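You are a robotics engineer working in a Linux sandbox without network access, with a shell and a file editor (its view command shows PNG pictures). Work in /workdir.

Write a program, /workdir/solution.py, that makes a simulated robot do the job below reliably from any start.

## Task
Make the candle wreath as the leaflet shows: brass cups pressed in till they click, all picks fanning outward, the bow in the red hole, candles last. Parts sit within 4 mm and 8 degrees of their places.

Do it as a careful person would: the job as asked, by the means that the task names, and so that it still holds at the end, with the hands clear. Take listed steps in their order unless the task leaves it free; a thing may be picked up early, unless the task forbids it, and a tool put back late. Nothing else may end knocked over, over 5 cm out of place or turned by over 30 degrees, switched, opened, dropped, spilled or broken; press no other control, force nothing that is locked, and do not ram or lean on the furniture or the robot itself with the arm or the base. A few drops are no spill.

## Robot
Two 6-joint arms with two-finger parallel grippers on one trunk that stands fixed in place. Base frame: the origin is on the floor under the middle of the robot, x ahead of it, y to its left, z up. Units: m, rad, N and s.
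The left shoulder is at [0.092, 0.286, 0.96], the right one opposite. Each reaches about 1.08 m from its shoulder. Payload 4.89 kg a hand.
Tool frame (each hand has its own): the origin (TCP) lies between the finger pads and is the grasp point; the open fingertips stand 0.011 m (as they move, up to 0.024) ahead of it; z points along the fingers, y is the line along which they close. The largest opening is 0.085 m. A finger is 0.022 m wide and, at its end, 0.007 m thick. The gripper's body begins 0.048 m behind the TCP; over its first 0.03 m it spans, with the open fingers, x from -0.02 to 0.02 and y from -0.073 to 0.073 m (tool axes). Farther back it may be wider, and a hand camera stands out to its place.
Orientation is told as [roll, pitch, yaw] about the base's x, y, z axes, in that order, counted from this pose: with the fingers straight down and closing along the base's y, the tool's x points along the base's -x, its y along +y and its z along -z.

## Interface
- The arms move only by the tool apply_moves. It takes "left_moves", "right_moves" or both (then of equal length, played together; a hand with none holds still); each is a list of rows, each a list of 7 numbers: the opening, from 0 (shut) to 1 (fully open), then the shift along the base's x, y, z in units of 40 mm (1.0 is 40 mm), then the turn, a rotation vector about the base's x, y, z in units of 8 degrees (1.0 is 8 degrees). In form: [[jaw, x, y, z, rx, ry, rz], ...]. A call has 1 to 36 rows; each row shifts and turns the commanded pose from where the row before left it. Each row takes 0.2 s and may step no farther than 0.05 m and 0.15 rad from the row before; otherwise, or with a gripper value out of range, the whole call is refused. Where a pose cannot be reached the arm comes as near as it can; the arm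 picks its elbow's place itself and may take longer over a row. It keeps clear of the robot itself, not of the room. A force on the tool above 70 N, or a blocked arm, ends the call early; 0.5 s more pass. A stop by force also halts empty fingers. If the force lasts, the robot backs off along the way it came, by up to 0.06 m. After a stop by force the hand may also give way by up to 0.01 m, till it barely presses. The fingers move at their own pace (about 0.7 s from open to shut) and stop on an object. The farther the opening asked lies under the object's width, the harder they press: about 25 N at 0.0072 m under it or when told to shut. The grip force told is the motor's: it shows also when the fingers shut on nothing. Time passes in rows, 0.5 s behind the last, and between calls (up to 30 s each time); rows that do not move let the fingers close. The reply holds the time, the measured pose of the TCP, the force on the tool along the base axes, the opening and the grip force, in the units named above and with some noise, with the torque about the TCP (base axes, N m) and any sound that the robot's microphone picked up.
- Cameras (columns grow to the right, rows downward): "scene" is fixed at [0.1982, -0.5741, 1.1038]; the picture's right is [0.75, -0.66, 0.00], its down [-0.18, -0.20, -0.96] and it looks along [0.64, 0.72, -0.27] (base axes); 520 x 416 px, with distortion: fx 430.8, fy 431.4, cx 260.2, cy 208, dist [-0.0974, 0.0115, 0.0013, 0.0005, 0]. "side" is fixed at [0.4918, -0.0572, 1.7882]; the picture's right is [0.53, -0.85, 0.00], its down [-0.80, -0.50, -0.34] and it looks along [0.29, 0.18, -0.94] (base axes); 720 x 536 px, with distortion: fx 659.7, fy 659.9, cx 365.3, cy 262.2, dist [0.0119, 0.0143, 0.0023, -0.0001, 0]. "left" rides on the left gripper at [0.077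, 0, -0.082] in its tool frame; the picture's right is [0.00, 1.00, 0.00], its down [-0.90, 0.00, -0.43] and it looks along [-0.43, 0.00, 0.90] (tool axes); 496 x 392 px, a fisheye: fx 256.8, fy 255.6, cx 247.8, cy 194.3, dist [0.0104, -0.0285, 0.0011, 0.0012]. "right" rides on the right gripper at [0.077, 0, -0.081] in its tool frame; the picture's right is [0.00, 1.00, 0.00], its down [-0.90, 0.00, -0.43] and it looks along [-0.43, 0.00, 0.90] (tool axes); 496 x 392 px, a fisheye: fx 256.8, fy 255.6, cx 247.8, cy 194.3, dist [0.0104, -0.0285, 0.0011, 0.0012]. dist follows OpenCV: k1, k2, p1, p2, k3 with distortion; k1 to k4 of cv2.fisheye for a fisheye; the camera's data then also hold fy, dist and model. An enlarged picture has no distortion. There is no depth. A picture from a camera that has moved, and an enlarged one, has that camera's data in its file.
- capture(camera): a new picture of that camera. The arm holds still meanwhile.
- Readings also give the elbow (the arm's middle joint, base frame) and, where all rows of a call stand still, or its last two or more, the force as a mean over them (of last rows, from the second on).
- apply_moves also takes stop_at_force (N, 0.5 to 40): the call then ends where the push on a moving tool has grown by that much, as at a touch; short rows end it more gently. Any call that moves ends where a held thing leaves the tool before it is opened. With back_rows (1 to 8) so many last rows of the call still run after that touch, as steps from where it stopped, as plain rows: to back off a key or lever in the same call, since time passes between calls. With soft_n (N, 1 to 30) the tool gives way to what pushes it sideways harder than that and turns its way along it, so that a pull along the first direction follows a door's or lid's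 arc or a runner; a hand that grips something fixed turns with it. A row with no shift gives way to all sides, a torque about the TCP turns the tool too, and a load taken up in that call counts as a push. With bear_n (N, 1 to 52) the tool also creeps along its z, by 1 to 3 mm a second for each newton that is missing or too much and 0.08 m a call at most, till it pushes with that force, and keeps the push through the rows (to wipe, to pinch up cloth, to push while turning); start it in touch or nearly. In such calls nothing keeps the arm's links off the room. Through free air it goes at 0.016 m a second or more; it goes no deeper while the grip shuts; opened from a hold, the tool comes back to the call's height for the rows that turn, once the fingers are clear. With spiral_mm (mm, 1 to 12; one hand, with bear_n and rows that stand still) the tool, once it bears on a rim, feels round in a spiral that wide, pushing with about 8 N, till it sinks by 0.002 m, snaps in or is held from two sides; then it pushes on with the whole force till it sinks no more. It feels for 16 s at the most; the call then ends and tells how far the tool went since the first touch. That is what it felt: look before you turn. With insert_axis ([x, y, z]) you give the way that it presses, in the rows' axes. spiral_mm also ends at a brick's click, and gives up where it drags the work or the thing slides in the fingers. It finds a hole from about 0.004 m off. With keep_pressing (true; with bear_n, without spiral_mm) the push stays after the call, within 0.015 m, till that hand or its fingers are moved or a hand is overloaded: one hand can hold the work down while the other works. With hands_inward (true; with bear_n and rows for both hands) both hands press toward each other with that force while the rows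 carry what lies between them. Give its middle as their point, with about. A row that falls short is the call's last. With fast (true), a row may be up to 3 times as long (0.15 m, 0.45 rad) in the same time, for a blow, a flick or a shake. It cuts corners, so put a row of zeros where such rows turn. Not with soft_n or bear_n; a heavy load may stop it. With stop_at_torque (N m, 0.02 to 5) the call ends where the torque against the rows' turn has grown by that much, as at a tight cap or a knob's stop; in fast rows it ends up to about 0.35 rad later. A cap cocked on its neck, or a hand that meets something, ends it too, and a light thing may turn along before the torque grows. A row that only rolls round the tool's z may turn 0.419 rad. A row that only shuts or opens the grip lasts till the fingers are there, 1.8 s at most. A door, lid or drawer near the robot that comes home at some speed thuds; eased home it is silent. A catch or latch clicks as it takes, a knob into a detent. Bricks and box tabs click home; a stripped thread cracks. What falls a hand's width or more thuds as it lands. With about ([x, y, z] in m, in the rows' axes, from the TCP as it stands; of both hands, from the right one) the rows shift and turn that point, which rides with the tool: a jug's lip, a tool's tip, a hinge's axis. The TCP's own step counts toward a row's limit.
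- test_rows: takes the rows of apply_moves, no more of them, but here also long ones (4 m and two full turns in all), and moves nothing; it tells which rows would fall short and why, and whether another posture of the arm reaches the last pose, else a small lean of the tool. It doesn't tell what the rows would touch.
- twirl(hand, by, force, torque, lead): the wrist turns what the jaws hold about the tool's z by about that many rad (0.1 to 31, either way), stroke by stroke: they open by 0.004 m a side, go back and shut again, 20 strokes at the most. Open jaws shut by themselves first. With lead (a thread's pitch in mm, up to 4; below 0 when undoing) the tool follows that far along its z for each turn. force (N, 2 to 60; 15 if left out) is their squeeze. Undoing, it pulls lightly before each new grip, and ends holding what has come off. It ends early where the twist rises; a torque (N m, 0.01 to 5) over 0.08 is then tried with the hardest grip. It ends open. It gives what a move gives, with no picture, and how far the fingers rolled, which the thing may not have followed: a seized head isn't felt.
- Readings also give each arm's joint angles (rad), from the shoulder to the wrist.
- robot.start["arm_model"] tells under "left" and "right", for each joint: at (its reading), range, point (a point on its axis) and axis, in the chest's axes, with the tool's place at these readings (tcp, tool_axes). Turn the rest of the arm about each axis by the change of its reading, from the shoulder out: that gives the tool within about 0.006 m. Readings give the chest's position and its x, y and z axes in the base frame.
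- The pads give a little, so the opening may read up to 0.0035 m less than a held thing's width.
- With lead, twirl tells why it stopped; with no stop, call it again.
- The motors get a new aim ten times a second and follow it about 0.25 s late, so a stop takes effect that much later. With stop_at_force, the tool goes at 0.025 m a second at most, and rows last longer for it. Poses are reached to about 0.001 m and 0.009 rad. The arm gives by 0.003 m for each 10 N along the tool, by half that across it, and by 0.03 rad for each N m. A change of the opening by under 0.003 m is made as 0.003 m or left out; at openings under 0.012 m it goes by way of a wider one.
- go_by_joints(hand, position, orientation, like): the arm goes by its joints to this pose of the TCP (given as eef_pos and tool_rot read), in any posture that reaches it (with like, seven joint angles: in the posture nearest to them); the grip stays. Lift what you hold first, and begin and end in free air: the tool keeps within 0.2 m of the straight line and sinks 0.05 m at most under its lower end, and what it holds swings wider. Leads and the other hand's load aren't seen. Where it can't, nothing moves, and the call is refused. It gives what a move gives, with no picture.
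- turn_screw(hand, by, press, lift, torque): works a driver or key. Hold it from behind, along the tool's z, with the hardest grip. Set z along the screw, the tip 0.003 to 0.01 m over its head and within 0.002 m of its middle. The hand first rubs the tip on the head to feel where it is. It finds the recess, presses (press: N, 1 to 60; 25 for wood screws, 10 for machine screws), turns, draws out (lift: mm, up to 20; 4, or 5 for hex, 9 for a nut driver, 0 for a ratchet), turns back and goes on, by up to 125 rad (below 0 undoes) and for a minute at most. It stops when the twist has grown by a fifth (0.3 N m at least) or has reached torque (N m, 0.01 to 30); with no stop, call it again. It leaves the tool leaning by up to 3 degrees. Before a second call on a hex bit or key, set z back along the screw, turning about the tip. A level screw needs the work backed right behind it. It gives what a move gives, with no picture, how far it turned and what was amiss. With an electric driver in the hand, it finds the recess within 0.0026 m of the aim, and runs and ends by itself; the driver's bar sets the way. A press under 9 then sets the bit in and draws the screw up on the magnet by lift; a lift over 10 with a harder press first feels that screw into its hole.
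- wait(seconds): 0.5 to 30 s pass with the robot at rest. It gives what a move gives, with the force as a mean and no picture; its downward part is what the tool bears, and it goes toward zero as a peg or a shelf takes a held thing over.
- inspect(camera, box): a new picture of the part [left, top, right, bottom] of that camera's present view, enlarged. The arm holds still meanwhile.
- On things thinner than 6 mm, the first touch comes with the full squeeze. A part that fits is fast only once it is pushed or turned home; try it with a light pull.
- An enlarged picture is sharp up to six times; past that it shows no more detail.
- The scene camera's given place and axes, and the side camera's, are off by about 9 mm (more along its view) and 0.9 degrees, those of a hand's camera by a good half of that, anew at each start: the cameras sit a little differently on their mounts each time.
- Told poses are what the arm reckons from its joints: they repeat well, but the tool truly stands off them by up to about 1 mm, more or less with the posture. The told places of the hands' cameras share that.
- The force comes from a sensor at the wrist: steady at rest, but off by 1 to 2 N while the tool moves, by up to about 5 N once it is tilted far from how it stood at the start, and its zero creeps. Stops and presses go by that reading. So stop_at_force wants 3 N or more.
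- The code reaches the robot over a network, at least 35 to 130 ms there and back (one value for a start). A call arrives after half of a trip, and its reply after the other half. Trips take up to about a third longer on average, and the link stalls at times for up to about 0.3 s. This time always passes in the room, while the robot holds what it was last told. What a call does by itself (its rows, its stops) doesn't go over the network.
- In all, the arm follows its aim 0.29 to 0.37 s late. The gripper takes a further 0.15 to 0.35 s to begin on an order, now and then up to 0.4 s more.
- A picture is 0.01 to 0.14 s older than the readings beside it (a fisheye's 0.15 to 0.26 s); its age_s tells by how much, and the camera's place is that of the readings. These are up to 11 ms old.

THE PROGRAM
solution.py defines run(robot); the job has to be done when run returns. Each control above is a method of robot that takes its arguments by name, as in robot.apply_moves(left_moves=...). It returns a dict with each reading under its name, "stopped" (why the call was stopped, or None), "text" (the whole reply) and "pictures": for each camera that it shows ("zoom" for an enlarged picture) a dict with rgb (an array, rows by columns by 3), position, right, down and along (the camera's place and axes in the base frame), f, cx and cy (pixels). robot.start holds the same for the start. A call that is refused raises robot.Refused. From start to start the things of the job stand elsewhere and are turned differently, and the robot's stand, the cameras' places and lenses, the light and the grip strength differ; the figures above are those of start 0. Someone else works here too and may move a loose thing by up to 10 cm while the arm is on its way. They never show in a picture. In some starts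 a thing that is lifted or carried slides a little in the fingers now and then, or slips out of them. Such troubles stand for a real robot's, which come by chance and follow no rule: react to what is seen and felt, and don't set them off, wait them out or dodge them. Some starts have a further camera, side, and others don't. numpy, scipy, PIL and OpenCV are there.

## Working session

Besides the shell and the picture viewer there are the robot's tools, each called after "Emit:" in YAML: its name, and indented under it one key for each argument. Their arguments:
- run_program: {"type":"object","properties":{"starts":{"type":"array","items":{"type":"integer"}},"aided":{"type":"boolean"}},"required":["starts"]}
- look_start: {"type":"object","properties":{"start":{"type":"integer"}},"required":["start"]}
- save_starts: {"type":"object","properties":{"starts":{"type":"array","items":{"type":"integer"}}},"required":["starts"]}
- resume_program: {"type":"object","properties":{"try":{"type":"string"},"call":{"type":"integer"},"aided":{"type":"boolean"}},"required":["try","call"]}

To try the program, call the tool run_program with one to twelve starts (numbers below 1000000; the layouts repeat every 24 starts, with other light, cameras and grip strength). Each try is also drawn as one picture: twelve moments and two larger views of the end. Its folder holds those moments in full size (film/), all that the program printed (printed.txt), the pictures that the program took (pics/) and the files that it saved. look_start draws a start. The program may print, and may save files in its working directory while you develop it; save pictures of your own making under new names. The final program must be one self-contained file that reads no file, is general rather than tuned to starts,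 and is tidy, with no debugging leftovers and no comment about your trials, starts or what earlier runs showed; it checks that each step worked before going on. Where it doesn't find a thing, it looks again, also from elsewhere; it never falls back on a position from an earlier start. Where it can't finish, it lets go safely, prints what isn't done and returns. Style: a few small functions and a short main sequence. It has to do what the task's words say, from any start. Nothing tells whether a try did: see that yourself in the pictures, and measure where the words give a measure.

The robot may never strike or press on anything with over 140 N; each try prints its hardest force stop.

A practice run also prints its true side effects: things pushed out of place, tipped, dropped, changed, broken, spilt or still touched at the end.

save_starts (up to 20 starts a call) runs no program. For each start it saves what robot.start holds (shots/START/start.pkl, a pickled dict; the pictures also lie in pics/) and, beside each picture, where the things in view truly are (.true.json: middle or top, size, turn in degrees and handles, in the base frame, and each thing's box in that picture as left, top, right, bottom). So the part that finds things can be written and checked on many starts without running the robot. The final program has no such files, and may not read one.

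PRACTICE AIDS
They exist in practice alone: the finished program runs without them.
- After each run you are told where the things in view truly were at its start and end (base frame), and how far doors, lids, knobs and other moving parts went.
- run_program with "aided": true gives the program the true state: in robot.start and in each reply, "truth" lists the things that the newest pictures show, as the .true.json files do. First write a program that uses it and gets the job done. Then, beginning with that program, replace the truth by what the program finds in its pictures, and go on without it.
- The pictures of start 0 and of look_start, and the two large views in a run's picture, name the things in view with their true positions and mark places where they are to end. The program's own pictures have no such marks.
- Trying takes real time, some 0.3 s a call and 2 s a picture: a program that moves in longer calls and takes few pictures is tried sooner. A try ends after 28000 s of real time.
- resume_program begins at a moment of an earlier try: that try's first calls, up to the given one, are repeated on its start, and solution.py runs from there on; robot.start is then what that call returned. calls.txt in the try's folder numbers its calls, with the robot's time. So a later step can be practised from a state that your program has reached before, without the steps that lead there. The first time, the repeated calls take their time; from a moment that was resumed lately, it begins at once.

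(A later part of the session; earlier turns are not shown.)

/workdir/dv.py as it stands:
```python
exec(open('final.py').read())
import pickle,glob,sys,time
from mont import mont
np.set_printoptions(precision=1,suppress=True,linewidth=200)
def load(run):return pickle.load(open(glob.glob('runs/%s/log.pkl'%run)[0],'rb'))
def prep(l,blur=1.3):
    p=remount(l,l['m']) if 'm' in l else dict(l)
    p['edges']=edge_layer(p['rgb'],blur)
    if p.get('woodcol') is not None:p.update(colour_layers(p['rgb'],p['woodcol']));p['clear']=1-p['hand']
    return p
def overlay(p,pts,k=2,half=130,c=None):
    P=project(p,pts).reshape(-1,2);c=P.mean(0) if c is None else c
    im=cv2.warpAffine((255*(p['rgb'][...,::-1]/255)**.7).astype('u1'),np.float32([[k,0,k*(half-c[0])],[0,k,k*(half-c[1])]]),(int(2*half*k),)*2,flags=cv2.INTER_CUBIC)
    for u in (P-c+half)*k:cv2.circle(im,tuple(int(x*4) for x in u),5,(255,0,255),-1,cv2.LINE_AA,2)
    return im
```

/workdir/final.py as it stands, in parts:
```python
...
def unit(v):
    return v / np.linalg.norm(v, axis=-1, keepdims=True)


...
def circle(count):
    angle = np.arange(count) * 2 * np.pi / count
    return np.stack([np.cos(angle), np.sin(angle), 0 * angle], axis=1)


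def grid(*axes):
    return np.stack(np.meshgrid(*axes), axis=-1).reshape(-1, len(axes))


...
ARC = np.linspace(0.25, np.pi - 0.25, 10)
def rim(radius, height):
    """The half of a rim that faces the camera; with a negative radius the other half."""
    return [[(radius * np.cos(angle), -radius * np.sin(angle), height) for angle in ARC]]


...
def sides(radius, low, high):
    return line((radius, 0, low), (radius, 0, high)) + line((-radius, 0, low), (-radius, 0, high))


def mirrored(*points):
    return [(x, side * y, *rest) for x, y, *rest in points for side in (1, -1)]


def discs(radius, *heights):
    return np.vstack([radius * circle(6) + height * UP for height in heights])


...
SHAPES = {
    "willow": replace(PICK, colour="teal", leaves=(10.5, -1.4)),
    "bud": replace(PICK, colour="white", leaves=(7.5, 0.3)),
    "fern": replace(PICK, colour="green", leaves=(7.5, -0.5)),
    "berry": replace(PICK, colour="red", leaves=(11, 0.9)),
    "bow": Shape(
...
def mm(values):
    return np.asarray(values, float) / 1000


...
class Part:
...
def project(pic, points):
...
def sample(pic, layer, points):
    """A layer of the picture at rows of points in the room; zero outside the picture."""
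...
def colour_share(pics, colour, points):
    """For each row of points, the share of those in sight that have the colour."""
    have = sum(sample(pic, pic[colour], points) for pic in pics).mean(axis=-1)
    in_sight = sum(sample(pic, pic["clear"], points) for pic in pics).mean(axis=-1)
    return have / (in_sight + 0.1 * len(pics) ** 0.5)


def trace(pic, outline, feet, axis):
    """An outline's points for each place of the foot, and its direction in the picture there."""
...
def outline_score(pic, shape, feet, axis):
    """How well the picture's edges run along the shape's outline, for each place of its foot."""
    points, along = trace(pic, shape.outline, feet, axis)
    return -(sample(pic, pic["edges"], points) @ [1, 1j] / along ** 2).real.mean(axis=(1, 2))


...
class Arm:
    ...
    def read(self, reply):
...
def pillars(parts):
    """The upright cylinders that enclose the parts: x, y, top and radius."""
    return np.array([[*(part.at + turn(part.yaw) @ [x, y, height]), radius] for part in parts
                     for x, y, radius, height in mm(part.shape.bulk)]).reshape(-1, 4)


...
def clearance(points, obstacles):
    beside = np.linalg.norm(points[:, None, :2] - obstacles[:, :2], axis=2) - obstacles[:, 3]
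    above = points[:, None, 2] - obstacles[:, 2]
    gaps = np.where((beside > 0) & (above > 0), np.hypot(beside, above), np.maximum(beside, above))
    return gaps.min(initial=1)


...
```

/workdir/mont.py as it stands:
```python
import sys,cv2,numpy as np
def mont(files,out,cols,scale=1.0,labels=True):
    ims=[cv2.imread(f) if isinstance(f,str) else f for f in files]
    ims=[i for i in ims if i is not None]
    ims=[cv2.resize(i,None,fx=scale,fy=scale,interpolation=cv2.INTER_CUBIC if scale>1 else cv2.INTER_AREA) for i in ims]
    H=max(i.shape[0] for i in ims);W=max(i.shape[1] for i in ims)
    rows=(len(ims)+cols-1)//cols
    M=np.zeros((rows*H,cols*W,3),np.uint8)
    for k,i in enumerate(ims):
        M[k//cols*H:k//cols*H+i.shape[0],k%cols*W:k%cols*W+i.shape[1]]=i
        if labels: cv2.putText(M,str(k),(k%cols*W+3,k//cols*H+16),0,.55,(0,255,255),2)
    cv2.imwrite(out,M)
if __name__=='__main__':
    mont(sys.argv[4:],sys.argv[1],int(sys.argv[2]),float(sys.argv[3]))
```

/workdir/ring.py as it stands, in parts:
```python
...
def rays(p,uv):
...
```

View /workdir/v/a.png

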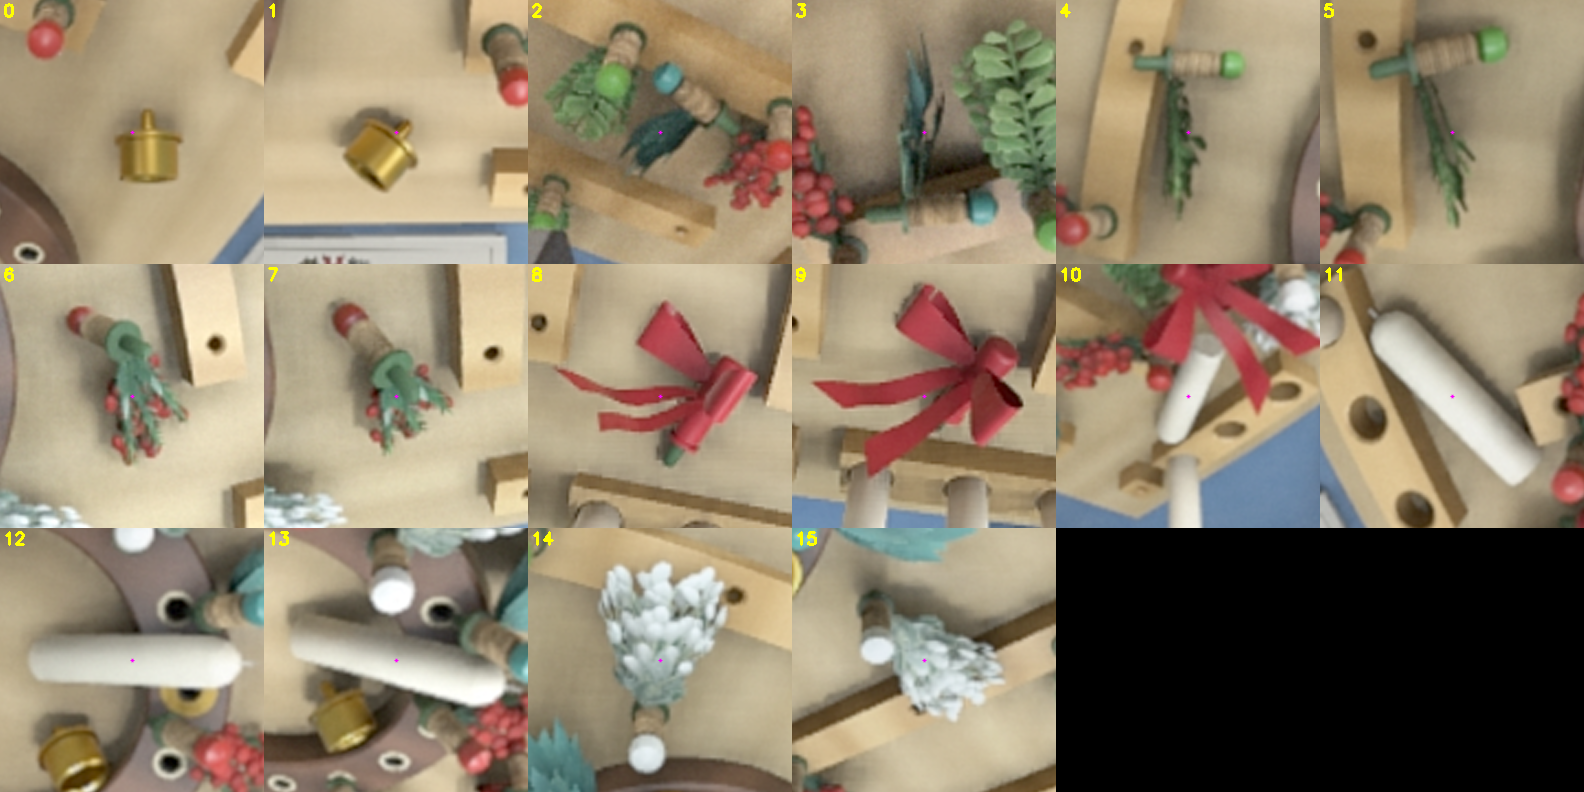

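```bash
cd /workdir && cat > stray.py <<'EOF'
STEM=("collar","green","teal")
def pts(*p):return np.vstack(p)
def MODEL(kind):
    s=SHAPES[kind];c=(s.colour,)
    if kind=='cup':return [(c,discs(10,4,19)),(c,pts((0,0,-5),(0,0,-11)))],pts(discs(12,-9),discs(21,13),discs(8,29)),s.outline+sides(3.5,-11,-3)+rim(16.2,0),12
    if kind=='candle':return [(c,discs(6,4,45,85))],pts(discs(16,10,45,80),discs(5,-7,100)),rim(10.5,0)+sides(10.5,2,40)+sides(10.5,42,80)+rim(-8.6,91.5)+rim(8.6,91.5),46
    if kind=='bow':return [(c,discs(4,5,40)),(c,np.array(s.spray[:-2])),(c,np.array(mirrored((18,14,38),(27,22,43)))),(STEM,pts((0,0,-6),(0,0,-11)))],pts(s.gaps,(0,0,54),(45,0,40),(35,0,-12)),s.outline+sides(3.5,-11,-3),30
    return [(c,s.core),(c+STEM,np.array(s.spray)),(STEM,pts((0,0,-5),(0,0,-10),discs(6,1.5)))],pts(s.gaps,(0,0,45),(40,0,32),(40,0,-14),(0,0,14)),s.outline+sides(3.5,-11,-3),31
def shares(pics,colours,points):
    return np.array([sample(pic,sum(pic[c] for c in set(colours)),points) for pic in pics])
def pose_score(pics,kind,feet,axes,edges):
    marks,voids,outline,_=MODEL(kind);shape=replace(SHAPES[kind],outline=outline)
    place=lambda p:feet[:,None]+mm(p)@axes.transpose(0,2,1)
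    sight=np.array([sample(pic,pic['clear'],place(shape.core)).mean(axis=1) for pic in pics]);sight/=sight.sum(0)+0.5
    score=np.prod([(sight*shares(pics,c,place(p)).mean(-1)).sum(0)+0.1 for c,p in marks],axis=0)**(1/len(marks))
    seen=shares(pics,[shape.colour],place(voids))
    score*=1-(sight[...,None]*seen**0.5).sum(0).mean(-1) if MODE==0 else 1-((sight[...,None]*seen).sum(0)**2).mean(-1)*1.5
    if edges:score*=0.3+sum(w*outline_score(pic,shape,feet,axes[:,:,2]) for pic,w in zip(pics,sight))
    return score
MODE=1
def find_stray(pics,kind,around,reach,others,rng=np.random.default_rng(0)):
    shape=SHAPES[kind];middle=mm([0,0,MODEL(kind)[3]])
    cells=around+grid(*[np.arange(-reach,reach,0.004)]*2,np.arange(-0.028,0.06,0.004))
    cells=cells[colour_share(pics,shape.colour,cells[:,None])>0.6]
    ob=pillars(others)
    cells=cells[[clearance(c[None],ob)>0.002 for c in cells]]
    if not len(cells):return None
    places,turns=cells[rng.integers(len(cells),size=40000)],Rotation.random(40000,random_state=rng)
    def score(places,turns,edges):
        axes=turns.as_matrix();return pose_score(pics,kind,places-axes@middle,axes,edges)
    keep=np.argsort(-score(places,turns,False))[:300]
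    places,turns=places[keep],turns[keep]
    for i,spread in enumerate(np.geomspace(1,0.06,18)):
        n=len(places);jit=rng.normal(size=(n,20,6))*spread;jit[:,0]=0
        P=(places[:,None]+0.003*jit[...,:3]).reshape(-1,3);T=Rotation.from_rotvec(0.2*jit[...,3:].reshape(-1,3))*turns[np.repeat(np.arange(n),20)]
        s=score(P,T,i>2).reshape(n,20);best=np.arange(n)*20+s.argmax(1);best=best[np.argsort(-s.max(1))[:int(n*.8)+1]]
        places,turns=P[best],T[best]
    axes=turns[0].as_matrix()
    return places[0]-axes@middle,axes,s.max(),len(cells)
EOF
cat > t33.py <<'EOF'
from dv import *
exec(open('stray.py').read())
C=pickle.load(open('drops.pkl','rb'));ims=[];R={}
sel=eval(sys.argv[1]) if len(sys.argv)>1 else range(len(C))
for i in sel:
    c=C[i];pics=[prep(l,.9) for l in c['pics']];t0=time.time();k=c['kind']
    others=[Part(p['kind'],p['at'],p['yaw'],p['in_ring']) for p in c['parts']]
    for d in range(i):
        if C[d]['run']==c['run'] and C[d]['truth']:others.append(Part('cup',np.array(C[d]['truth']['centre'])+[0,0,.01]));others+=[Part('cup',np.array(C[d]['truth']['centre'])+[0,0,.01]+.025*v) for v in circle(6)] if C[d]['kind']==k else []
    r=find_stray(pics,k,c['point'],0.15,others)
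    if r is None:print(i,k,'none');continue
    f,A,s,n=r;t=c['truth'];cen=f+A@mm({'bow':(30,0,19.5),'candle':(0,0,49),'cup':(0,0,5)}.get(k,(32,0,11.5)))
    print(i,k,'s%.2f n%d %.0fs'%(s,n,time.time()-t0),'tilt %.0f yaw %.0f'%(np.degrees(np.arccos(A[2,2])),np.degrees(np.arctan2(A[1,0],A[0,0]))),((t['tilt'],t['yaw']),(cen-t['centre'])*1e3) if t else '',flush=True)
    marks,voids,outline,_=MODEL(k)
    l=max(pics,key=lambda p:np.linalg.norm(np.cross(unit(f-p['position']),A[:,2]))+(f-p['position'])@p['along']/np.linalg.norm(f-p['position']))
    P=trace(l,outline,f[None],A[:,2])[0].reshape(-1,3)[::2]
    if SHAPES[k].spray:P=np.vstack([P,f+mm(SHAPES[k].spray)@A.T])
    ims.append(overlay(l,P,1.8,55,project(l,cen)))
mont(ims,'v/a.png',8,1)
EOF
python3 t33.py
```

```text
0 cup s0.68 n642 2s tilt 44 yaw -84 
1 cup s0.62 n960 2s tilt 41 yaw 2 
2 bud s0.35 n5581 3s tilt 45 yaw -170 ((17, -6.0), array([100.4,  70.9,  20.8]))
3 fern s0.58 n852 3s tilt 37 yaw 42 ((36, 46.0), array([ 0.7, -0.7, -1. ]))
4 berry s0.52 n457 3s tilt 32 yaw 90 ((32, 85.0), array([-2.1,  0.6, -1.8]))
5 berry s0.53 n741 3s tilt 32 yaw 77 ((32, 85.0), array([ 3.5, -0. , -1.2]))
6 bow s0.58 n1533 2s tilt 90 yaw -112 ((90, -112.0), array([-1.5, -0.3, -1.1]))
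7 candle s0.33 n32135 2s tilt 57 yaw -176 ((90, 180.0), array([-150.1, -103.3,   38.5]))
8 candle s0.55 n6004 2s tilt 76 yaw -158 ((105, 128.0), array([-0.6, -6.8,  2.5]))
9 cup s0.53 n1092 2s tilt 47 yaw 101 
10 cup s0.47 n1690 2s tilt 17 yaw -155 
11 willow s0.43 n71 3s tilt 87 yaw -99 ((92, -105.0), array([-16.6,  -8.4, -18.5]))
12 willow s0.52 n702 3s tilt 40 yaw 131 ((39, 130.0), array([ 1.1, -1.4, -3.1]))
13 fern s0.50 n1218 3s tilt 2 yaw 100 ((1, 95.0), array([-1.9,  0.1, -1.3]))
14 fern s0.51 n838 3s tilt 33 yaw -130 ((32, -121.0), array([-3.6,  2.5, -1.7]))
15 berry s0.54 n499 3s tilt 32 yaw 84 ((31, 86.0), array([ 1. , -0.8, -2. ]))
16 bow s0.49 n1073 2s tilt 23 yaw -86 ((23, -90.0), array([ 1.2,  0.3, -0.6]))
17 candle s0.39 n3302 3s tilt 0 yaw -101 ((0, -84.0), array([-0.3,  0.1,  9.3]))
18 willow s0.55 n760 3s tilt 34 yaw 79 ((33, 86.0), array([ 1.8, -0.8, -0.6]))
19 bud s0.36 n4519 3s tilt 55 yaw 60 ((4, -88.0), array([30.4, 50.2,  2.5]))
20 bud s0.44 n6689 3s tilt 2 yaw -141 ((4, 103.0), array([-18.6, -51.2,  -1.8]))
21 bow s0.57 n1388 2s tilt 59 yaw -133 ((58, -135.0), array([ 2. , -0.8, -1.1]))
22 candle s0.42 n31675 2s tilt 2 yaw -71 ((0, -96.0), array([  0.9, -51.1,   9.9]))
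23 candle s0.40 n14312 2s tilt 96 yaw -122 ((0, -96.0), array([ 92.1, -45.8, -50.5]))
24 candle s0.38 n5221 2s tilt 178 yaw 31 ((0, -72.0), array([ 1. , -0.3,  0. ]))
25 cup s0.60 n1201 2s tilt 48 yaw 86 
26 cup s0.46 n547 2s tilt 20 yaw -49 
27 willow s0.53 n1054 3s tilt 6 yaw 156 ((5, -66.0), array([-41.7,  41.7,  -2.6]))
28 willow s0.37 n1104 3s tilt 31 yaw 102 ((1, 93.0), array([-7.5,  7. , 18.1]))
29 willow s0.55 n694 3s tilt 38 yaw 132 ((39, 137.0), array([-0.1,  1.6, -1.9]))
30 fern s0.48 n148 2s tilt 106 yaw 10 ((115, 11.0), array([ 0.7, -0.9, -1.5]))
31 fern s0.51 n1276 3s tilt 1 yaw 99 ((1, 94.0), array([-4.6,  1.5, -2.6]))
32 berry s0.50 n125 2s tilt 154 yaw 11 ((156, 15.0), array([-1.6, -1.9, -1.9]))
33 berry s0.55 n723 3s tilt 38 yaw 78 ((37, 74.0), array([-4.3,  0.9, -3.1]))
34 berry s0.51 n854 3s tilt 0 yaw 143 ((1, -119.0), array([-9.7, 45.9, -2.1]))
35 bow s0.34 n2135 3s tilt 98 yaw -47 ((82, -114.0), array([-11.1,  13. ,   8. ]))
36 candle s0.28 n34744 2s tilt 57 yaw 32 ((0, -70.0), array([ -28.2, -104.9,  -38.3]))
37 candle s0.59 n3772 3s tilt 91 yaw -154 ((90, -157.0), array([-2.7,  5.8,  0.3]))
38 candle s0.52 n5017 2s tilt 67 yaw -77 ((66, -138.0), array([-0.2,  1. ,  0.4]))
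```

View /workdir/v/a.png

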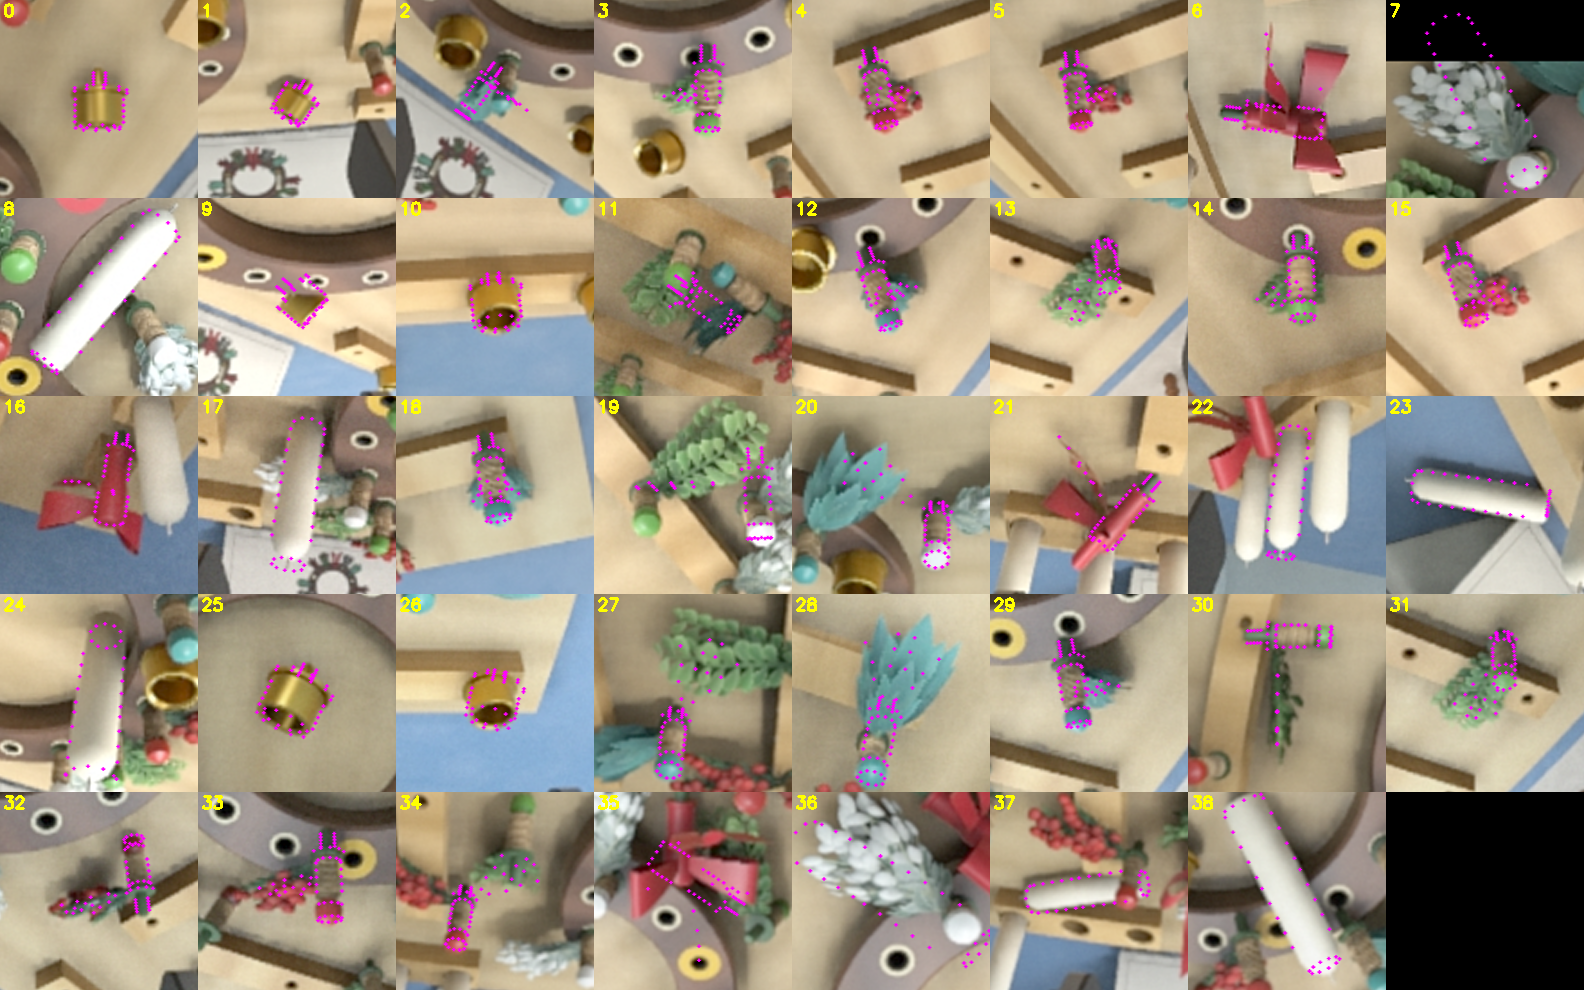

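```bash
cd /workdir && cat > stray.py <<'EOF'
def pts(*p):return np.vstack(p)
def beads(r,*hs):return [(0,0,h,r) for h in hs]
BULK={'pick':beads(7.3,-7,3,12,21,30)+[(16,0,6,7),(62,0,11,10),*mirrored((28,3,8,10),(42,8,11,10),(56,13,11,10))],
 'bow':beads(8.5,-5,8,22,36.5)+[(16,0,34,6),*mirrored((22,14,42,6),(32,26,46,8),(24,20,32,8),(28,7,16,7),(42,12,7,8),(60,20,2,8))],
 'cup':beads(14,8)+beads(4,-10),'candle':beads(10.5,10.5,25,40,55,70,87.5)}
def spheres(parts):
    return np.array([[*(p.at+p.axes@s[:3]),s[3]] for p in parts for s in mm(BULK.get(p.kind,BULK['pick']))]).reshape(-1,4)
def dome(r,h):return [[(r*np.cos(a),0.4*r*np.sin(a),h+0.92*r*np.sin(a)) for a in ARC]]
def MODEL(kind):
    s=SHAPES[kind];peg=sides(3.5,-11,-3)
    if kind=='cup':return [discs(10,4,19),pts(discs(4,4),(0,0,-5),(0,0,-10))],None,pts(discs(12,-9),discs(21,13),discs(8,29)),s.outline+peg+rim(16.2,0),12
    if kind=='candle':return [discs(7,3,45,83)],None,pts(discs(16,10,45,80),discs(6,-6,98)),2*rim(10.5,0)+sides(10.5,2,40)+sides(10.5,42,80)+2*dome(10.5,82),46
    if kind=='bow':return [discs(4,5,40),np.array(s.spray[:-2]),np.array(mirrored((18,14,38),(27,22,43)))],pts((0,0,-6),(0,0,-11)),pts(s.gaps,(0,0,54),(45,0,40),(35,0,-12)),s.outline+peg,30
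    return [s.core,np.array(s.spray)],pts((0,0,-5),(0,0,-10),discs(6,1.5)),pts(s.gaps,(0,0,45),(40,0,32),(40,0,-14),discs(3,12,18)),s.outline+peg,31
def unknown(pic,balls):
    mask=pic['clear'].copy()
    for ball,px in zip(balls,project(pic,balls[:,:3])):
        cv2.circle(mask,px.round().astype(int).tolist(),int(pic['f']*(ball[3]+MARG)/np.linalg.norm(ball[:3]-pic['position'])),0.0,-1)
    return mask
MARG=0.003;EPS=0.15
def find_stray(pics,kind,around,reach,others,rng=np.random.default_rng(0)):
    shape=SHAPES[kind];marks,stem,voids,outline,middle=MODEL(kind);middle=mm([0,0,middle]);shape=replace(shape,outline=outline)
    corner=around-[reach,reach,0.036];size=(np.array([2*reach,2*reach,0.15])/0.002).astype(int)
    cells=corner+0.002*np.moveaxis(np.indices(size),0,-1)
    balls=spheres(others);total=0
    for pic in pics:
        free=unknown(pic,balls)
        layers=[np.log(EPS+pic[shape.colour]),np.log(EPS+pic['collar']+pic['green']+pic['teal']),np.ones_like(free)]
        total=total+sample(pic,np.dstack(layers)*free[...,None],cells.reshape(-1,size[2],3))
    hull=np.exp((total[...,:2]+0.3*np.log(EPS))/(total[...,2:]+0.3)).reshape(*size,2)-EPS
    def score(places,turns,edges):
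        axes=turns.as_matrix();feet=places-axes@middle
        def share(p,layer=0):
            i=((feet[:,None]+mm(p)@axes.transpose(0,2,1)-corner)/0.002+.5).astype(int).clip(0,size-1)
            return hull[i[...,0],i[...,1],i[...,2],layer].mean(1)
        s=np.prod([share(m)+0.05 for m in marks],axis=0)**(1/len(marks))*(1-1.5*share(voids)).clip(0)
        if stem is not None:s*=0.7+share(stem,1)
        if edges:
            sight=[sample(pic,pic['clear'],places[None])[0] for pic in pics]
            s*=(sum(w*outline_score(pic,shape,feet,axes[:,:,2]) for pic,w in zip(pics,sight))/(sum(sight)+.5)+0.1).clip(0)**2
        return s
    cells=cells[hull[...,0]>0.5]
    if not len(cells):return None
    N=300000
    places,turns=cells[rng.integers(len(cells),size=N)],Rotation.random(N,random_state=rng)
    keep=np.argsort(-score(places,turns,False))[:400]
    places,turns=places[keep],turns[keep]
    for i,spread in enumerate(np.geomspace(1,0.06,20)):
        n=len(places);jit=rng.normal(size=(n,20,6))*spread;jit[:,0]=0
        P=(places[:,None]+0.003*jit[...,:3]).reshape(-1,3);T=Rotation.from_rotvec(0.2*jit[...,3:].reshape(-1,3))*turns[np.repeat(np.arange(n),20)]
        s=score(P,T,i>0).reshape(n,20);best=np.arange(n)*20+s.argmax(1);best=best[np.argsort(-s.max(1))[:int(n*.8)+1]]
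        places,turns=P[best],T[best]
    axes=turns[0].as_matrix()
    return places[0]-axes@middle,axes,s.max(),len(cells)
EOF
cat > t33.py <<'EOF'
from dv import *
exec(open('stray.py').read())
from types import SimpleNamespace as NS
C=pickle.load(open('drops.pkl','rb'));ims=[]
try:R=pickle.load(open('found.pkl','rb'))
except:R={}
sel=eval(sys.argv[1]) if len(sys.argv)>1 else range(len(C))
for i in sel:
    c=C[i];pics=[prep(l,.9) for l in c['pics']];t0=time.time();k=c['kind']
    others=[Part(p['kind'],p['at'],p['yaw'],p['in_ring']) for p in c['parts']]
    others+=[NS(kind=C[d]['kind'],at=R[d][0],axes=R[d][1]) for d in range(i) if C[d]['run']==c['run'] and d in R]
    r=find_stray(pics,k,c['point'],0.16,others)
    if r is None:print(i,k,'none');continue
    R[i]=r;f,A,s,n=r;t=c['truth'];cen=f+A@mm({'bow':(30,0,20.5),'candle':(0,0,49),'cup':(0,0,5)}.get(k,(32,0,12.5)))
    print(i,k,'s%.2f n%d'%(s,n),'t%.0f y%.0f'%(np.degrees(np.arccos(A[2,2])),np.degrees(np.arctan2(A[1,0],A[0,0]))),*((t['tilt'],int(t['yaw']),((cen-t['centre'])*1e3).round().astype(int)) if t else ''),end=' | ',flush=True)
    outline=MODEL(k)[3]
    l=max(pics,key=lambda p:np.linalg.norm(np.cross(unit(f-p['position']),A[:,2]))+(f-p['position'])@p['along']/np.linalg.norm(f-p['position']))
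    P=trace(l,outline,f[None],A[:,2])[0].reshape(-1,3)[::2]
    if SHAPES[k].spray:P=np.vstack([P,f+mm(SHAPES[k].spray)@A.T])
    ims.append(overlay(l,P,1.8,55,project(l,cen)))
pickle.dump(R,open('found.pkl','wb'));print(time.time()-t0)
mont(ims,'v/a.png',8,1)
EOF
rm -f found.pkl; python3 t33.py
```

```text
0 cup s0.27 n3976 t45 y-21 | 1 cup s0.17 n3375 t2 y3 | 2 bud s0.13 n109325 t18 y-7 17 -6 [ 1  0 -1] | 3 fern s0.20 n4720 t37 y41 36 46 [ 2 -1  0] | 4 berry s0.19 n2873 t31 y89 32 85 [-2  2  0] | 5 berry s0.20 n4358 t2 y93 32 85 [-65  55   2] | 6 bow s0.23 n7605 t88 y-111 90 -112 [-2  1  0] | 7 candle s0.06 n472998 t44 y-57 90 180 [-186  116   21] | 8 candle s0.17 n112165 t72 y-38 105 128 [-1 -4  1] | 9 cup s0.21 n3401 t48 y-82 | 10 cup s0.14 n5847 t13 y77 | 11 willow s0.12 n584 t93 y-108 92 -105 [-4  0  3] | 12 willow s0.18 n3790 t40 y136 39 130 [-1 -3 -3] | 13 fern s0.15 n7990 t2 y102 1 95 [-3  0 -1] | 14 fern s0.16 n5500 t33 y-131 32 -121 [-4  3 -1] | 15 berry s0.20 n2877 t30 y90 31 86 [-2  1  0] | 16 bow s0.17 n7078 t22 y-87 23 -90 [1 0 0] | 17 candle s0.13 n66665 t1 y-160 0 -84 [0 0 5] | 18 willow s0.21 n4361 t33 y79 33 86 [1 0 1] | 19 bud s0.19 n90871 t5 y-89 4 -88 [-1 -1 -3] | 20 bud s0.15 n88827 t3 y101 4 103 [0 0 1] | 21 bow s0.20 n7772 t57 y-133 58 -135 [ 2 -2 -1] | 22 candle s0.17 n483147 t3 y50 0 -96 [ 2 -1  4] | 23 candle s0.12 n241636 t76 y-116 0 -96 [ 99 -48 -51] | 24 candle s0.16 n119929 t1 y-159 0 -72 [1 0 3] | 25 cup s0.24 n4580 t48 y-1 | 26 cup s0.14 n3812 t12 y-153 | 27 willow s0.24 n6477 t6 y-71 5 -66 [-2 -2 -1] | 28 willow s0.17 n6146 t3 y91 1 93 [-1  1 -2] | 29 willow s0.22 n3762 t39 y132 39 137 [ 0  2 -1] | 30 fern s0.14 n895 t110 y11 115 11 [ 0  0 -2] | 31 fern s0.17 n8298 t1 y98 1 94 [-4  2 -1] | 32 berry s0.04 n1191 t116 y137 156 15 [-195 -158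    5] | 33 berry s0.21 n3954 t38 y77 37 74 [-4  2 -2] | 34 berry s0.18 n5284 t2 y-115 1 -119 [ 2 -2 -2] | 35 bow s0.10 n15537 t121 y-59 82 -114 [-16  -8  -9] | 36 candle s0.07 n489900 t85 y107 0 -70 [-57  87 -50] | 37 candle s0.22 n88798 t89 y-164 90 -157 [-2  5  0] | 38 candle s0.18 n117951 t69 y73 66 -138 [ 0  1 -2] | 2.679658889770508
```

```bash
cd /workdir && python3 - <<'EOF'
s=open('stray.py').read()
a=s.index('def MODEL');b=s.index('def unknown')
s=s[:a]+'''def MODEL(kind):
    s=SHAPES[kind];peg=sides(3.5,-11,-3)
    if kind=='cup':return pts(discs(10,4,19),(0,0,-5),(0,0,-10)),[],pts(discs(12,-9),discs(21,13),discs(8,29)),s.outline+peg+rim(16.2,0),12
    if kind=='candle':return discs(7,3,45,83),[],pts(discs(16,10,45,80),discs(6,-6,98)),2*rim(10.5,0)+sides(10.5,2,40)+sides(10.5,42,80)+2*dome(10.5,82),46
    if kind=='bow':return pts(discs(4,5,40),(0,0,20)),[np.array(s.spray[:-2]),pts(mirrored((18,14,38),(27,22,43)),(0,0,-6),(0,0,-11))],pts(s.gaps,(0,0,54),(45,0,40),(35,0,-12)),s.outline+peg,30
    return s.core,[pts(s.spray,(0,0,-5),(0,0,-10),discs(6,1.5))],pts(s.gaps,(0,0,45),(40,0,32),(40,0,-14),discs(3,12,18)),s.outline+peg,31
'''+s[b:]
s=s.replace("marks,stem,voids","core,marks,voids").replace("np.log(EPS+pic['collar']+pic['green']+pic['teal'])","np.log(EPS+sum(pic[c] for c in {shape.colour,'collar','green','teal'}))")
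s=s.replace("""        total=total+sample(pic,np.dstack(layers)*free[...,None],cells.reshape(-1,size[2],3))
""","""        rays=cells-pic['position'];behind=pic['position'][0]+rays[...,0]/rays[...,2]*(corner[2]-pic['position'][2])>RINGX+0.22
        total=total+sample(pic,np.dstack(layers)*free[...,None],cells.reshape(-1,size[2],3))*np.where(behind&(shape.colour=='white'),LW,1).reshape(-1,size[2],1)
""").replace("0.3*np.log(EPS))/(total[...,2:]+0.3)","PR*np.log(EPS))/(total[...,2:]+PR)").replace("MARG=0.003","RINGX=0.8;LW=0.1;PR=0.5;MARG=0.003")
s=s.replace("""np.prod([share(m)+0.05 for m in marks],axis=0)**(1/len(marks))*(1-1.5*share(voids)).clip(0)
        if stem is not None:s*=0.7+share(stem,1)
""","""np.prod([share(core)+0.05]+[share(m,1)+0.05 for m in marks],axis=0)**(1/(1+len(marks)))*(1-1.5*share(voids)).clip(0)
""").replace("hull[...,0]>0.5","hull[...,0]>0.4")
open('stray.py','w').write(s)
EOF
rm -f found.pkl; python3 t33.py
```

```text
0 cup s0.26 n4324 t42 y-17 | 1 cup s0.18 n3666 t8 y-111 | 2 bud s0.13 n68363 t17 y-7 17 -6 [1 0 0] | 3 fern s0.17 n5400 t37 y41 36 46 [1 0 0] | 4 berry s0.18 n3356 t31 y89 32 85 [-2  2  0] | 5 berry s0.20 n5071 t1 y93 32 85 [-65  55   2] | 6 bow s0.19 n11719 t88 y-110 90 -112 [-2  0  0] | 7 candle s0.05 n116121 t89 y2 90 180 [  20 -124    0] | 8 candle s0.17 n97529 t78 y-156 105 128 [ 0 -8  0] | 9 cup s0.19 n7862 t47 y125 | 10 cup s0.13 n8077 t12 y-103 | 11 willow s0.12 n747 t93 y-106 92 -105 [-2  1 -8] | 12 willow s0.15 n4703 t40 y133 39 130 [ 0 -1 -2] | 13 fern s0.14 n8803 t2 y99 1 95 [-1 -1 -2] | 14 fern s0.13 n6354 t33 y-130 32 -121 [-3  2 -1] | 15 berry s0.19 n3249 t30 y90 31 86 [-2  1 -1] | 16 bow s0.20 n8210 t23 y-87 23 -90 [1 0 0] | 17 candle s0.13 n54403 t1 y81 0 -84 [0 0 5] | 18 willow s0.18 n4861 t33 y84 33 86 [-1  0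  0] | 19 bud s0.19 n87375 t5 y-94 4 -88 [-4 -1 -2] | 20 bud s0.15 n99106 t3 y97 4 103 [2 1 1] | 21 bow s0.13 n9009 t48 y-135 58 -135 [ 1  0 -2] | 22 candle s0.15 n106909 t2 y131 0 -96 [2 0 4] | 23 candle s0.06 n66571 t99 y4 0 -96 [-93  78 -24] | 24 candle s0.15 n70582 t1 y144 0 -72 [1 0 3] | 25 cup s0.23 n7117 t48 y-178 | 26 cup s0.13 n4224 t12 y119 | 27 willow s0.21 n7199 t5 y-71 5 -66 [-2 -1  0] | 28 willow s0.14 n6657 t2 y91 1 93 [-1  1 -2] | 29 willow s0.18 n4487 t39 y132 39 137 [ 0  2 -1] | 30 fern s0.10 n1296 t109 y10 115 11 [ 1  0 -2] | 31 fern s0.14 n9000 t1 y97 1 94 [-4  2 -1] | 32 berry s0.10 n1480 t154 y12 156 15 [-3 -1 -2] | 33 berry s0.18 n4711 t37 y77 37 74 [-4  2 -2] | 34 berry s0.17 n5700 t2 y-115 1 -119 [ 3 -2 -2] | 35 bow s0.09 n17534 t149 y146 82 -114 [-23   4  -8] | 36 candle s0.05 n135211 t80 y-158 0 -70 [-65  86 -56] | 37 candle s0.21 n68125 t89 y21 90 -157 [-3  6  0] | 38 candle s0.17 n76252 t69 y12 66 -138 [ 1  1 -3] | 3.110610008239746
```

```bash
cd /workdir && cat > t34.py <<'EOF'
from dv import *
exec(open('stray.py').read())
C=pickle.load(open('drops.pkl','rb'));R=pickle.load(open('found.pkl','rb'));ims=[]
for i in (8,19):
    for j in (0,2,4):
        l=prep(C[i]['pics'][j],.9);im=l['rgb'][...,::-1].copy();im[...,1]=im[...,1]*(1-l['white']);ims.append(cv2.resize(im,(400,316)))
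l=C[8]['pics'];f,A=R[8][:2]
for j in (1,2):
    P=trace(l[j],MODEL('candle')[3],f[None],A[:,2])[0].reshape(-1,3);ims.append(cv2.resize(overlay(l[j],P,2.5,80),(400,400))[42:-42])
mont(ims,'v/a.png',4,1)
EOF
python3 t34.py
```

```text
(no output)
```

View /workdir/v/a.png

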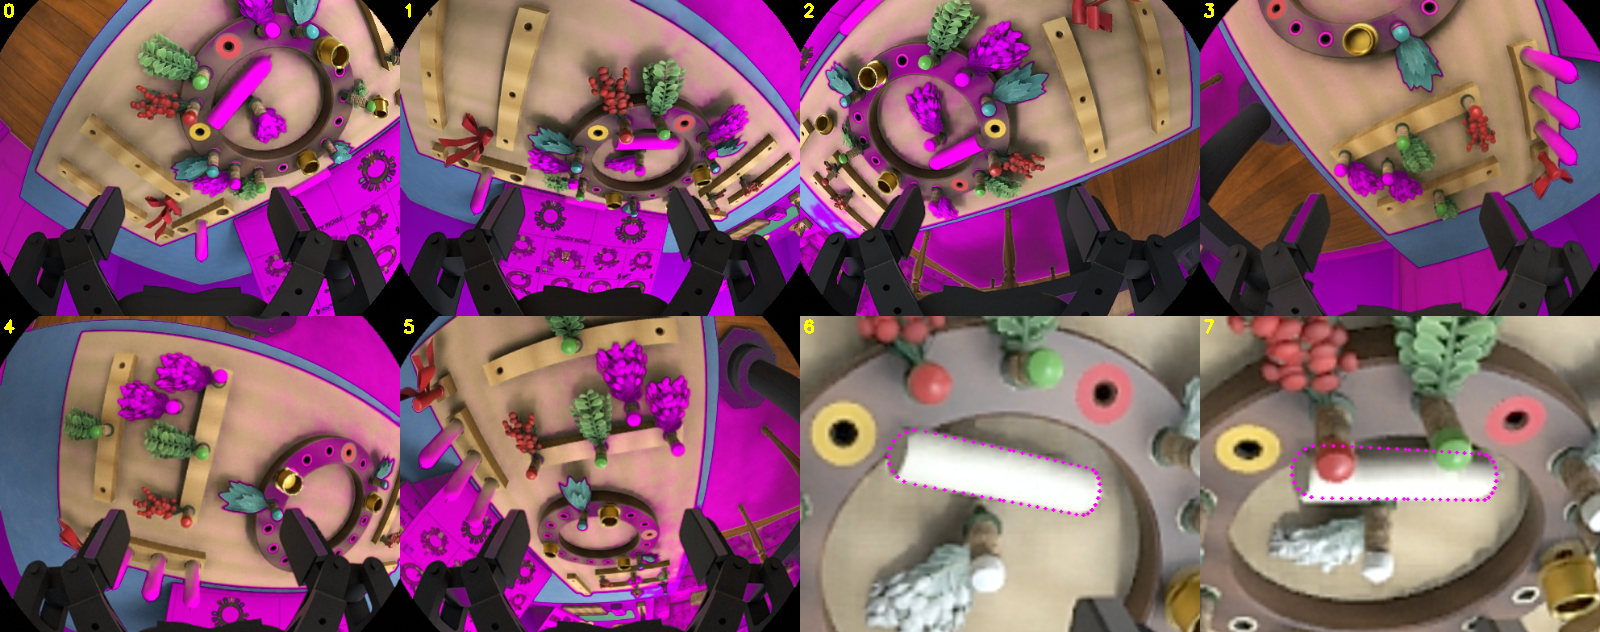

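```bash
cd /workdir && python3 - <<'EOF'
import pickle,numpy as np
np.set_printoptions(precision=3,suppress=True)
s=pickle.load(open('runs/016_start4/replies.pkl','rb'))[0][1]
m=s['arm_model']['left']
for i in range(len(m['point'])):print(np.array(m['point'][i])-m['tcp'],np.array(m['axis'][i]),m['at'][i],m['range'][i])
print(m['tcp'])
EOF
ls runs/016_start4/film | head -20
```

```text
[-0.546  0.012 -0.061] [ 0.  0. -1.] -0.22497 [-2.96706, 2.96706]
[-0.515 -0.122 -0.061] [-0.223  0.975  0.   ] 0.13195 [-1.65806, 1.95477]
[-0.515 -0.122 -0.061] [0. 0. 0.] 0.0 [0.0, 0.0]
[-0.49   0.018  0.36 ] [-0.223  0.975  0.   ] 1.74481 [0.03491, 2.86234]
[-0.126  0.101  0.242] [ 0.223 -0.975  0.   ] 1.87693 [-1.15192, 4.76475]
[-0.097 -0.022  0.242] [0.975 0.223 0.   ] 1.57115 [-2.96706, 2.96706]
[0.    0.    0.142] [ 0. -0.  1.] -0.22532 [-3.05433, 3.05433]
[0.6062, 0.4076, 0.0612]
00_0s.png
01_23s.png
02_65s.png
03_103s.png
04_136s.png
05_180s.png
06_253s.png
07_316s.png
08_396s.png
09_490s.png
10_682s.png
11_774s.png
```

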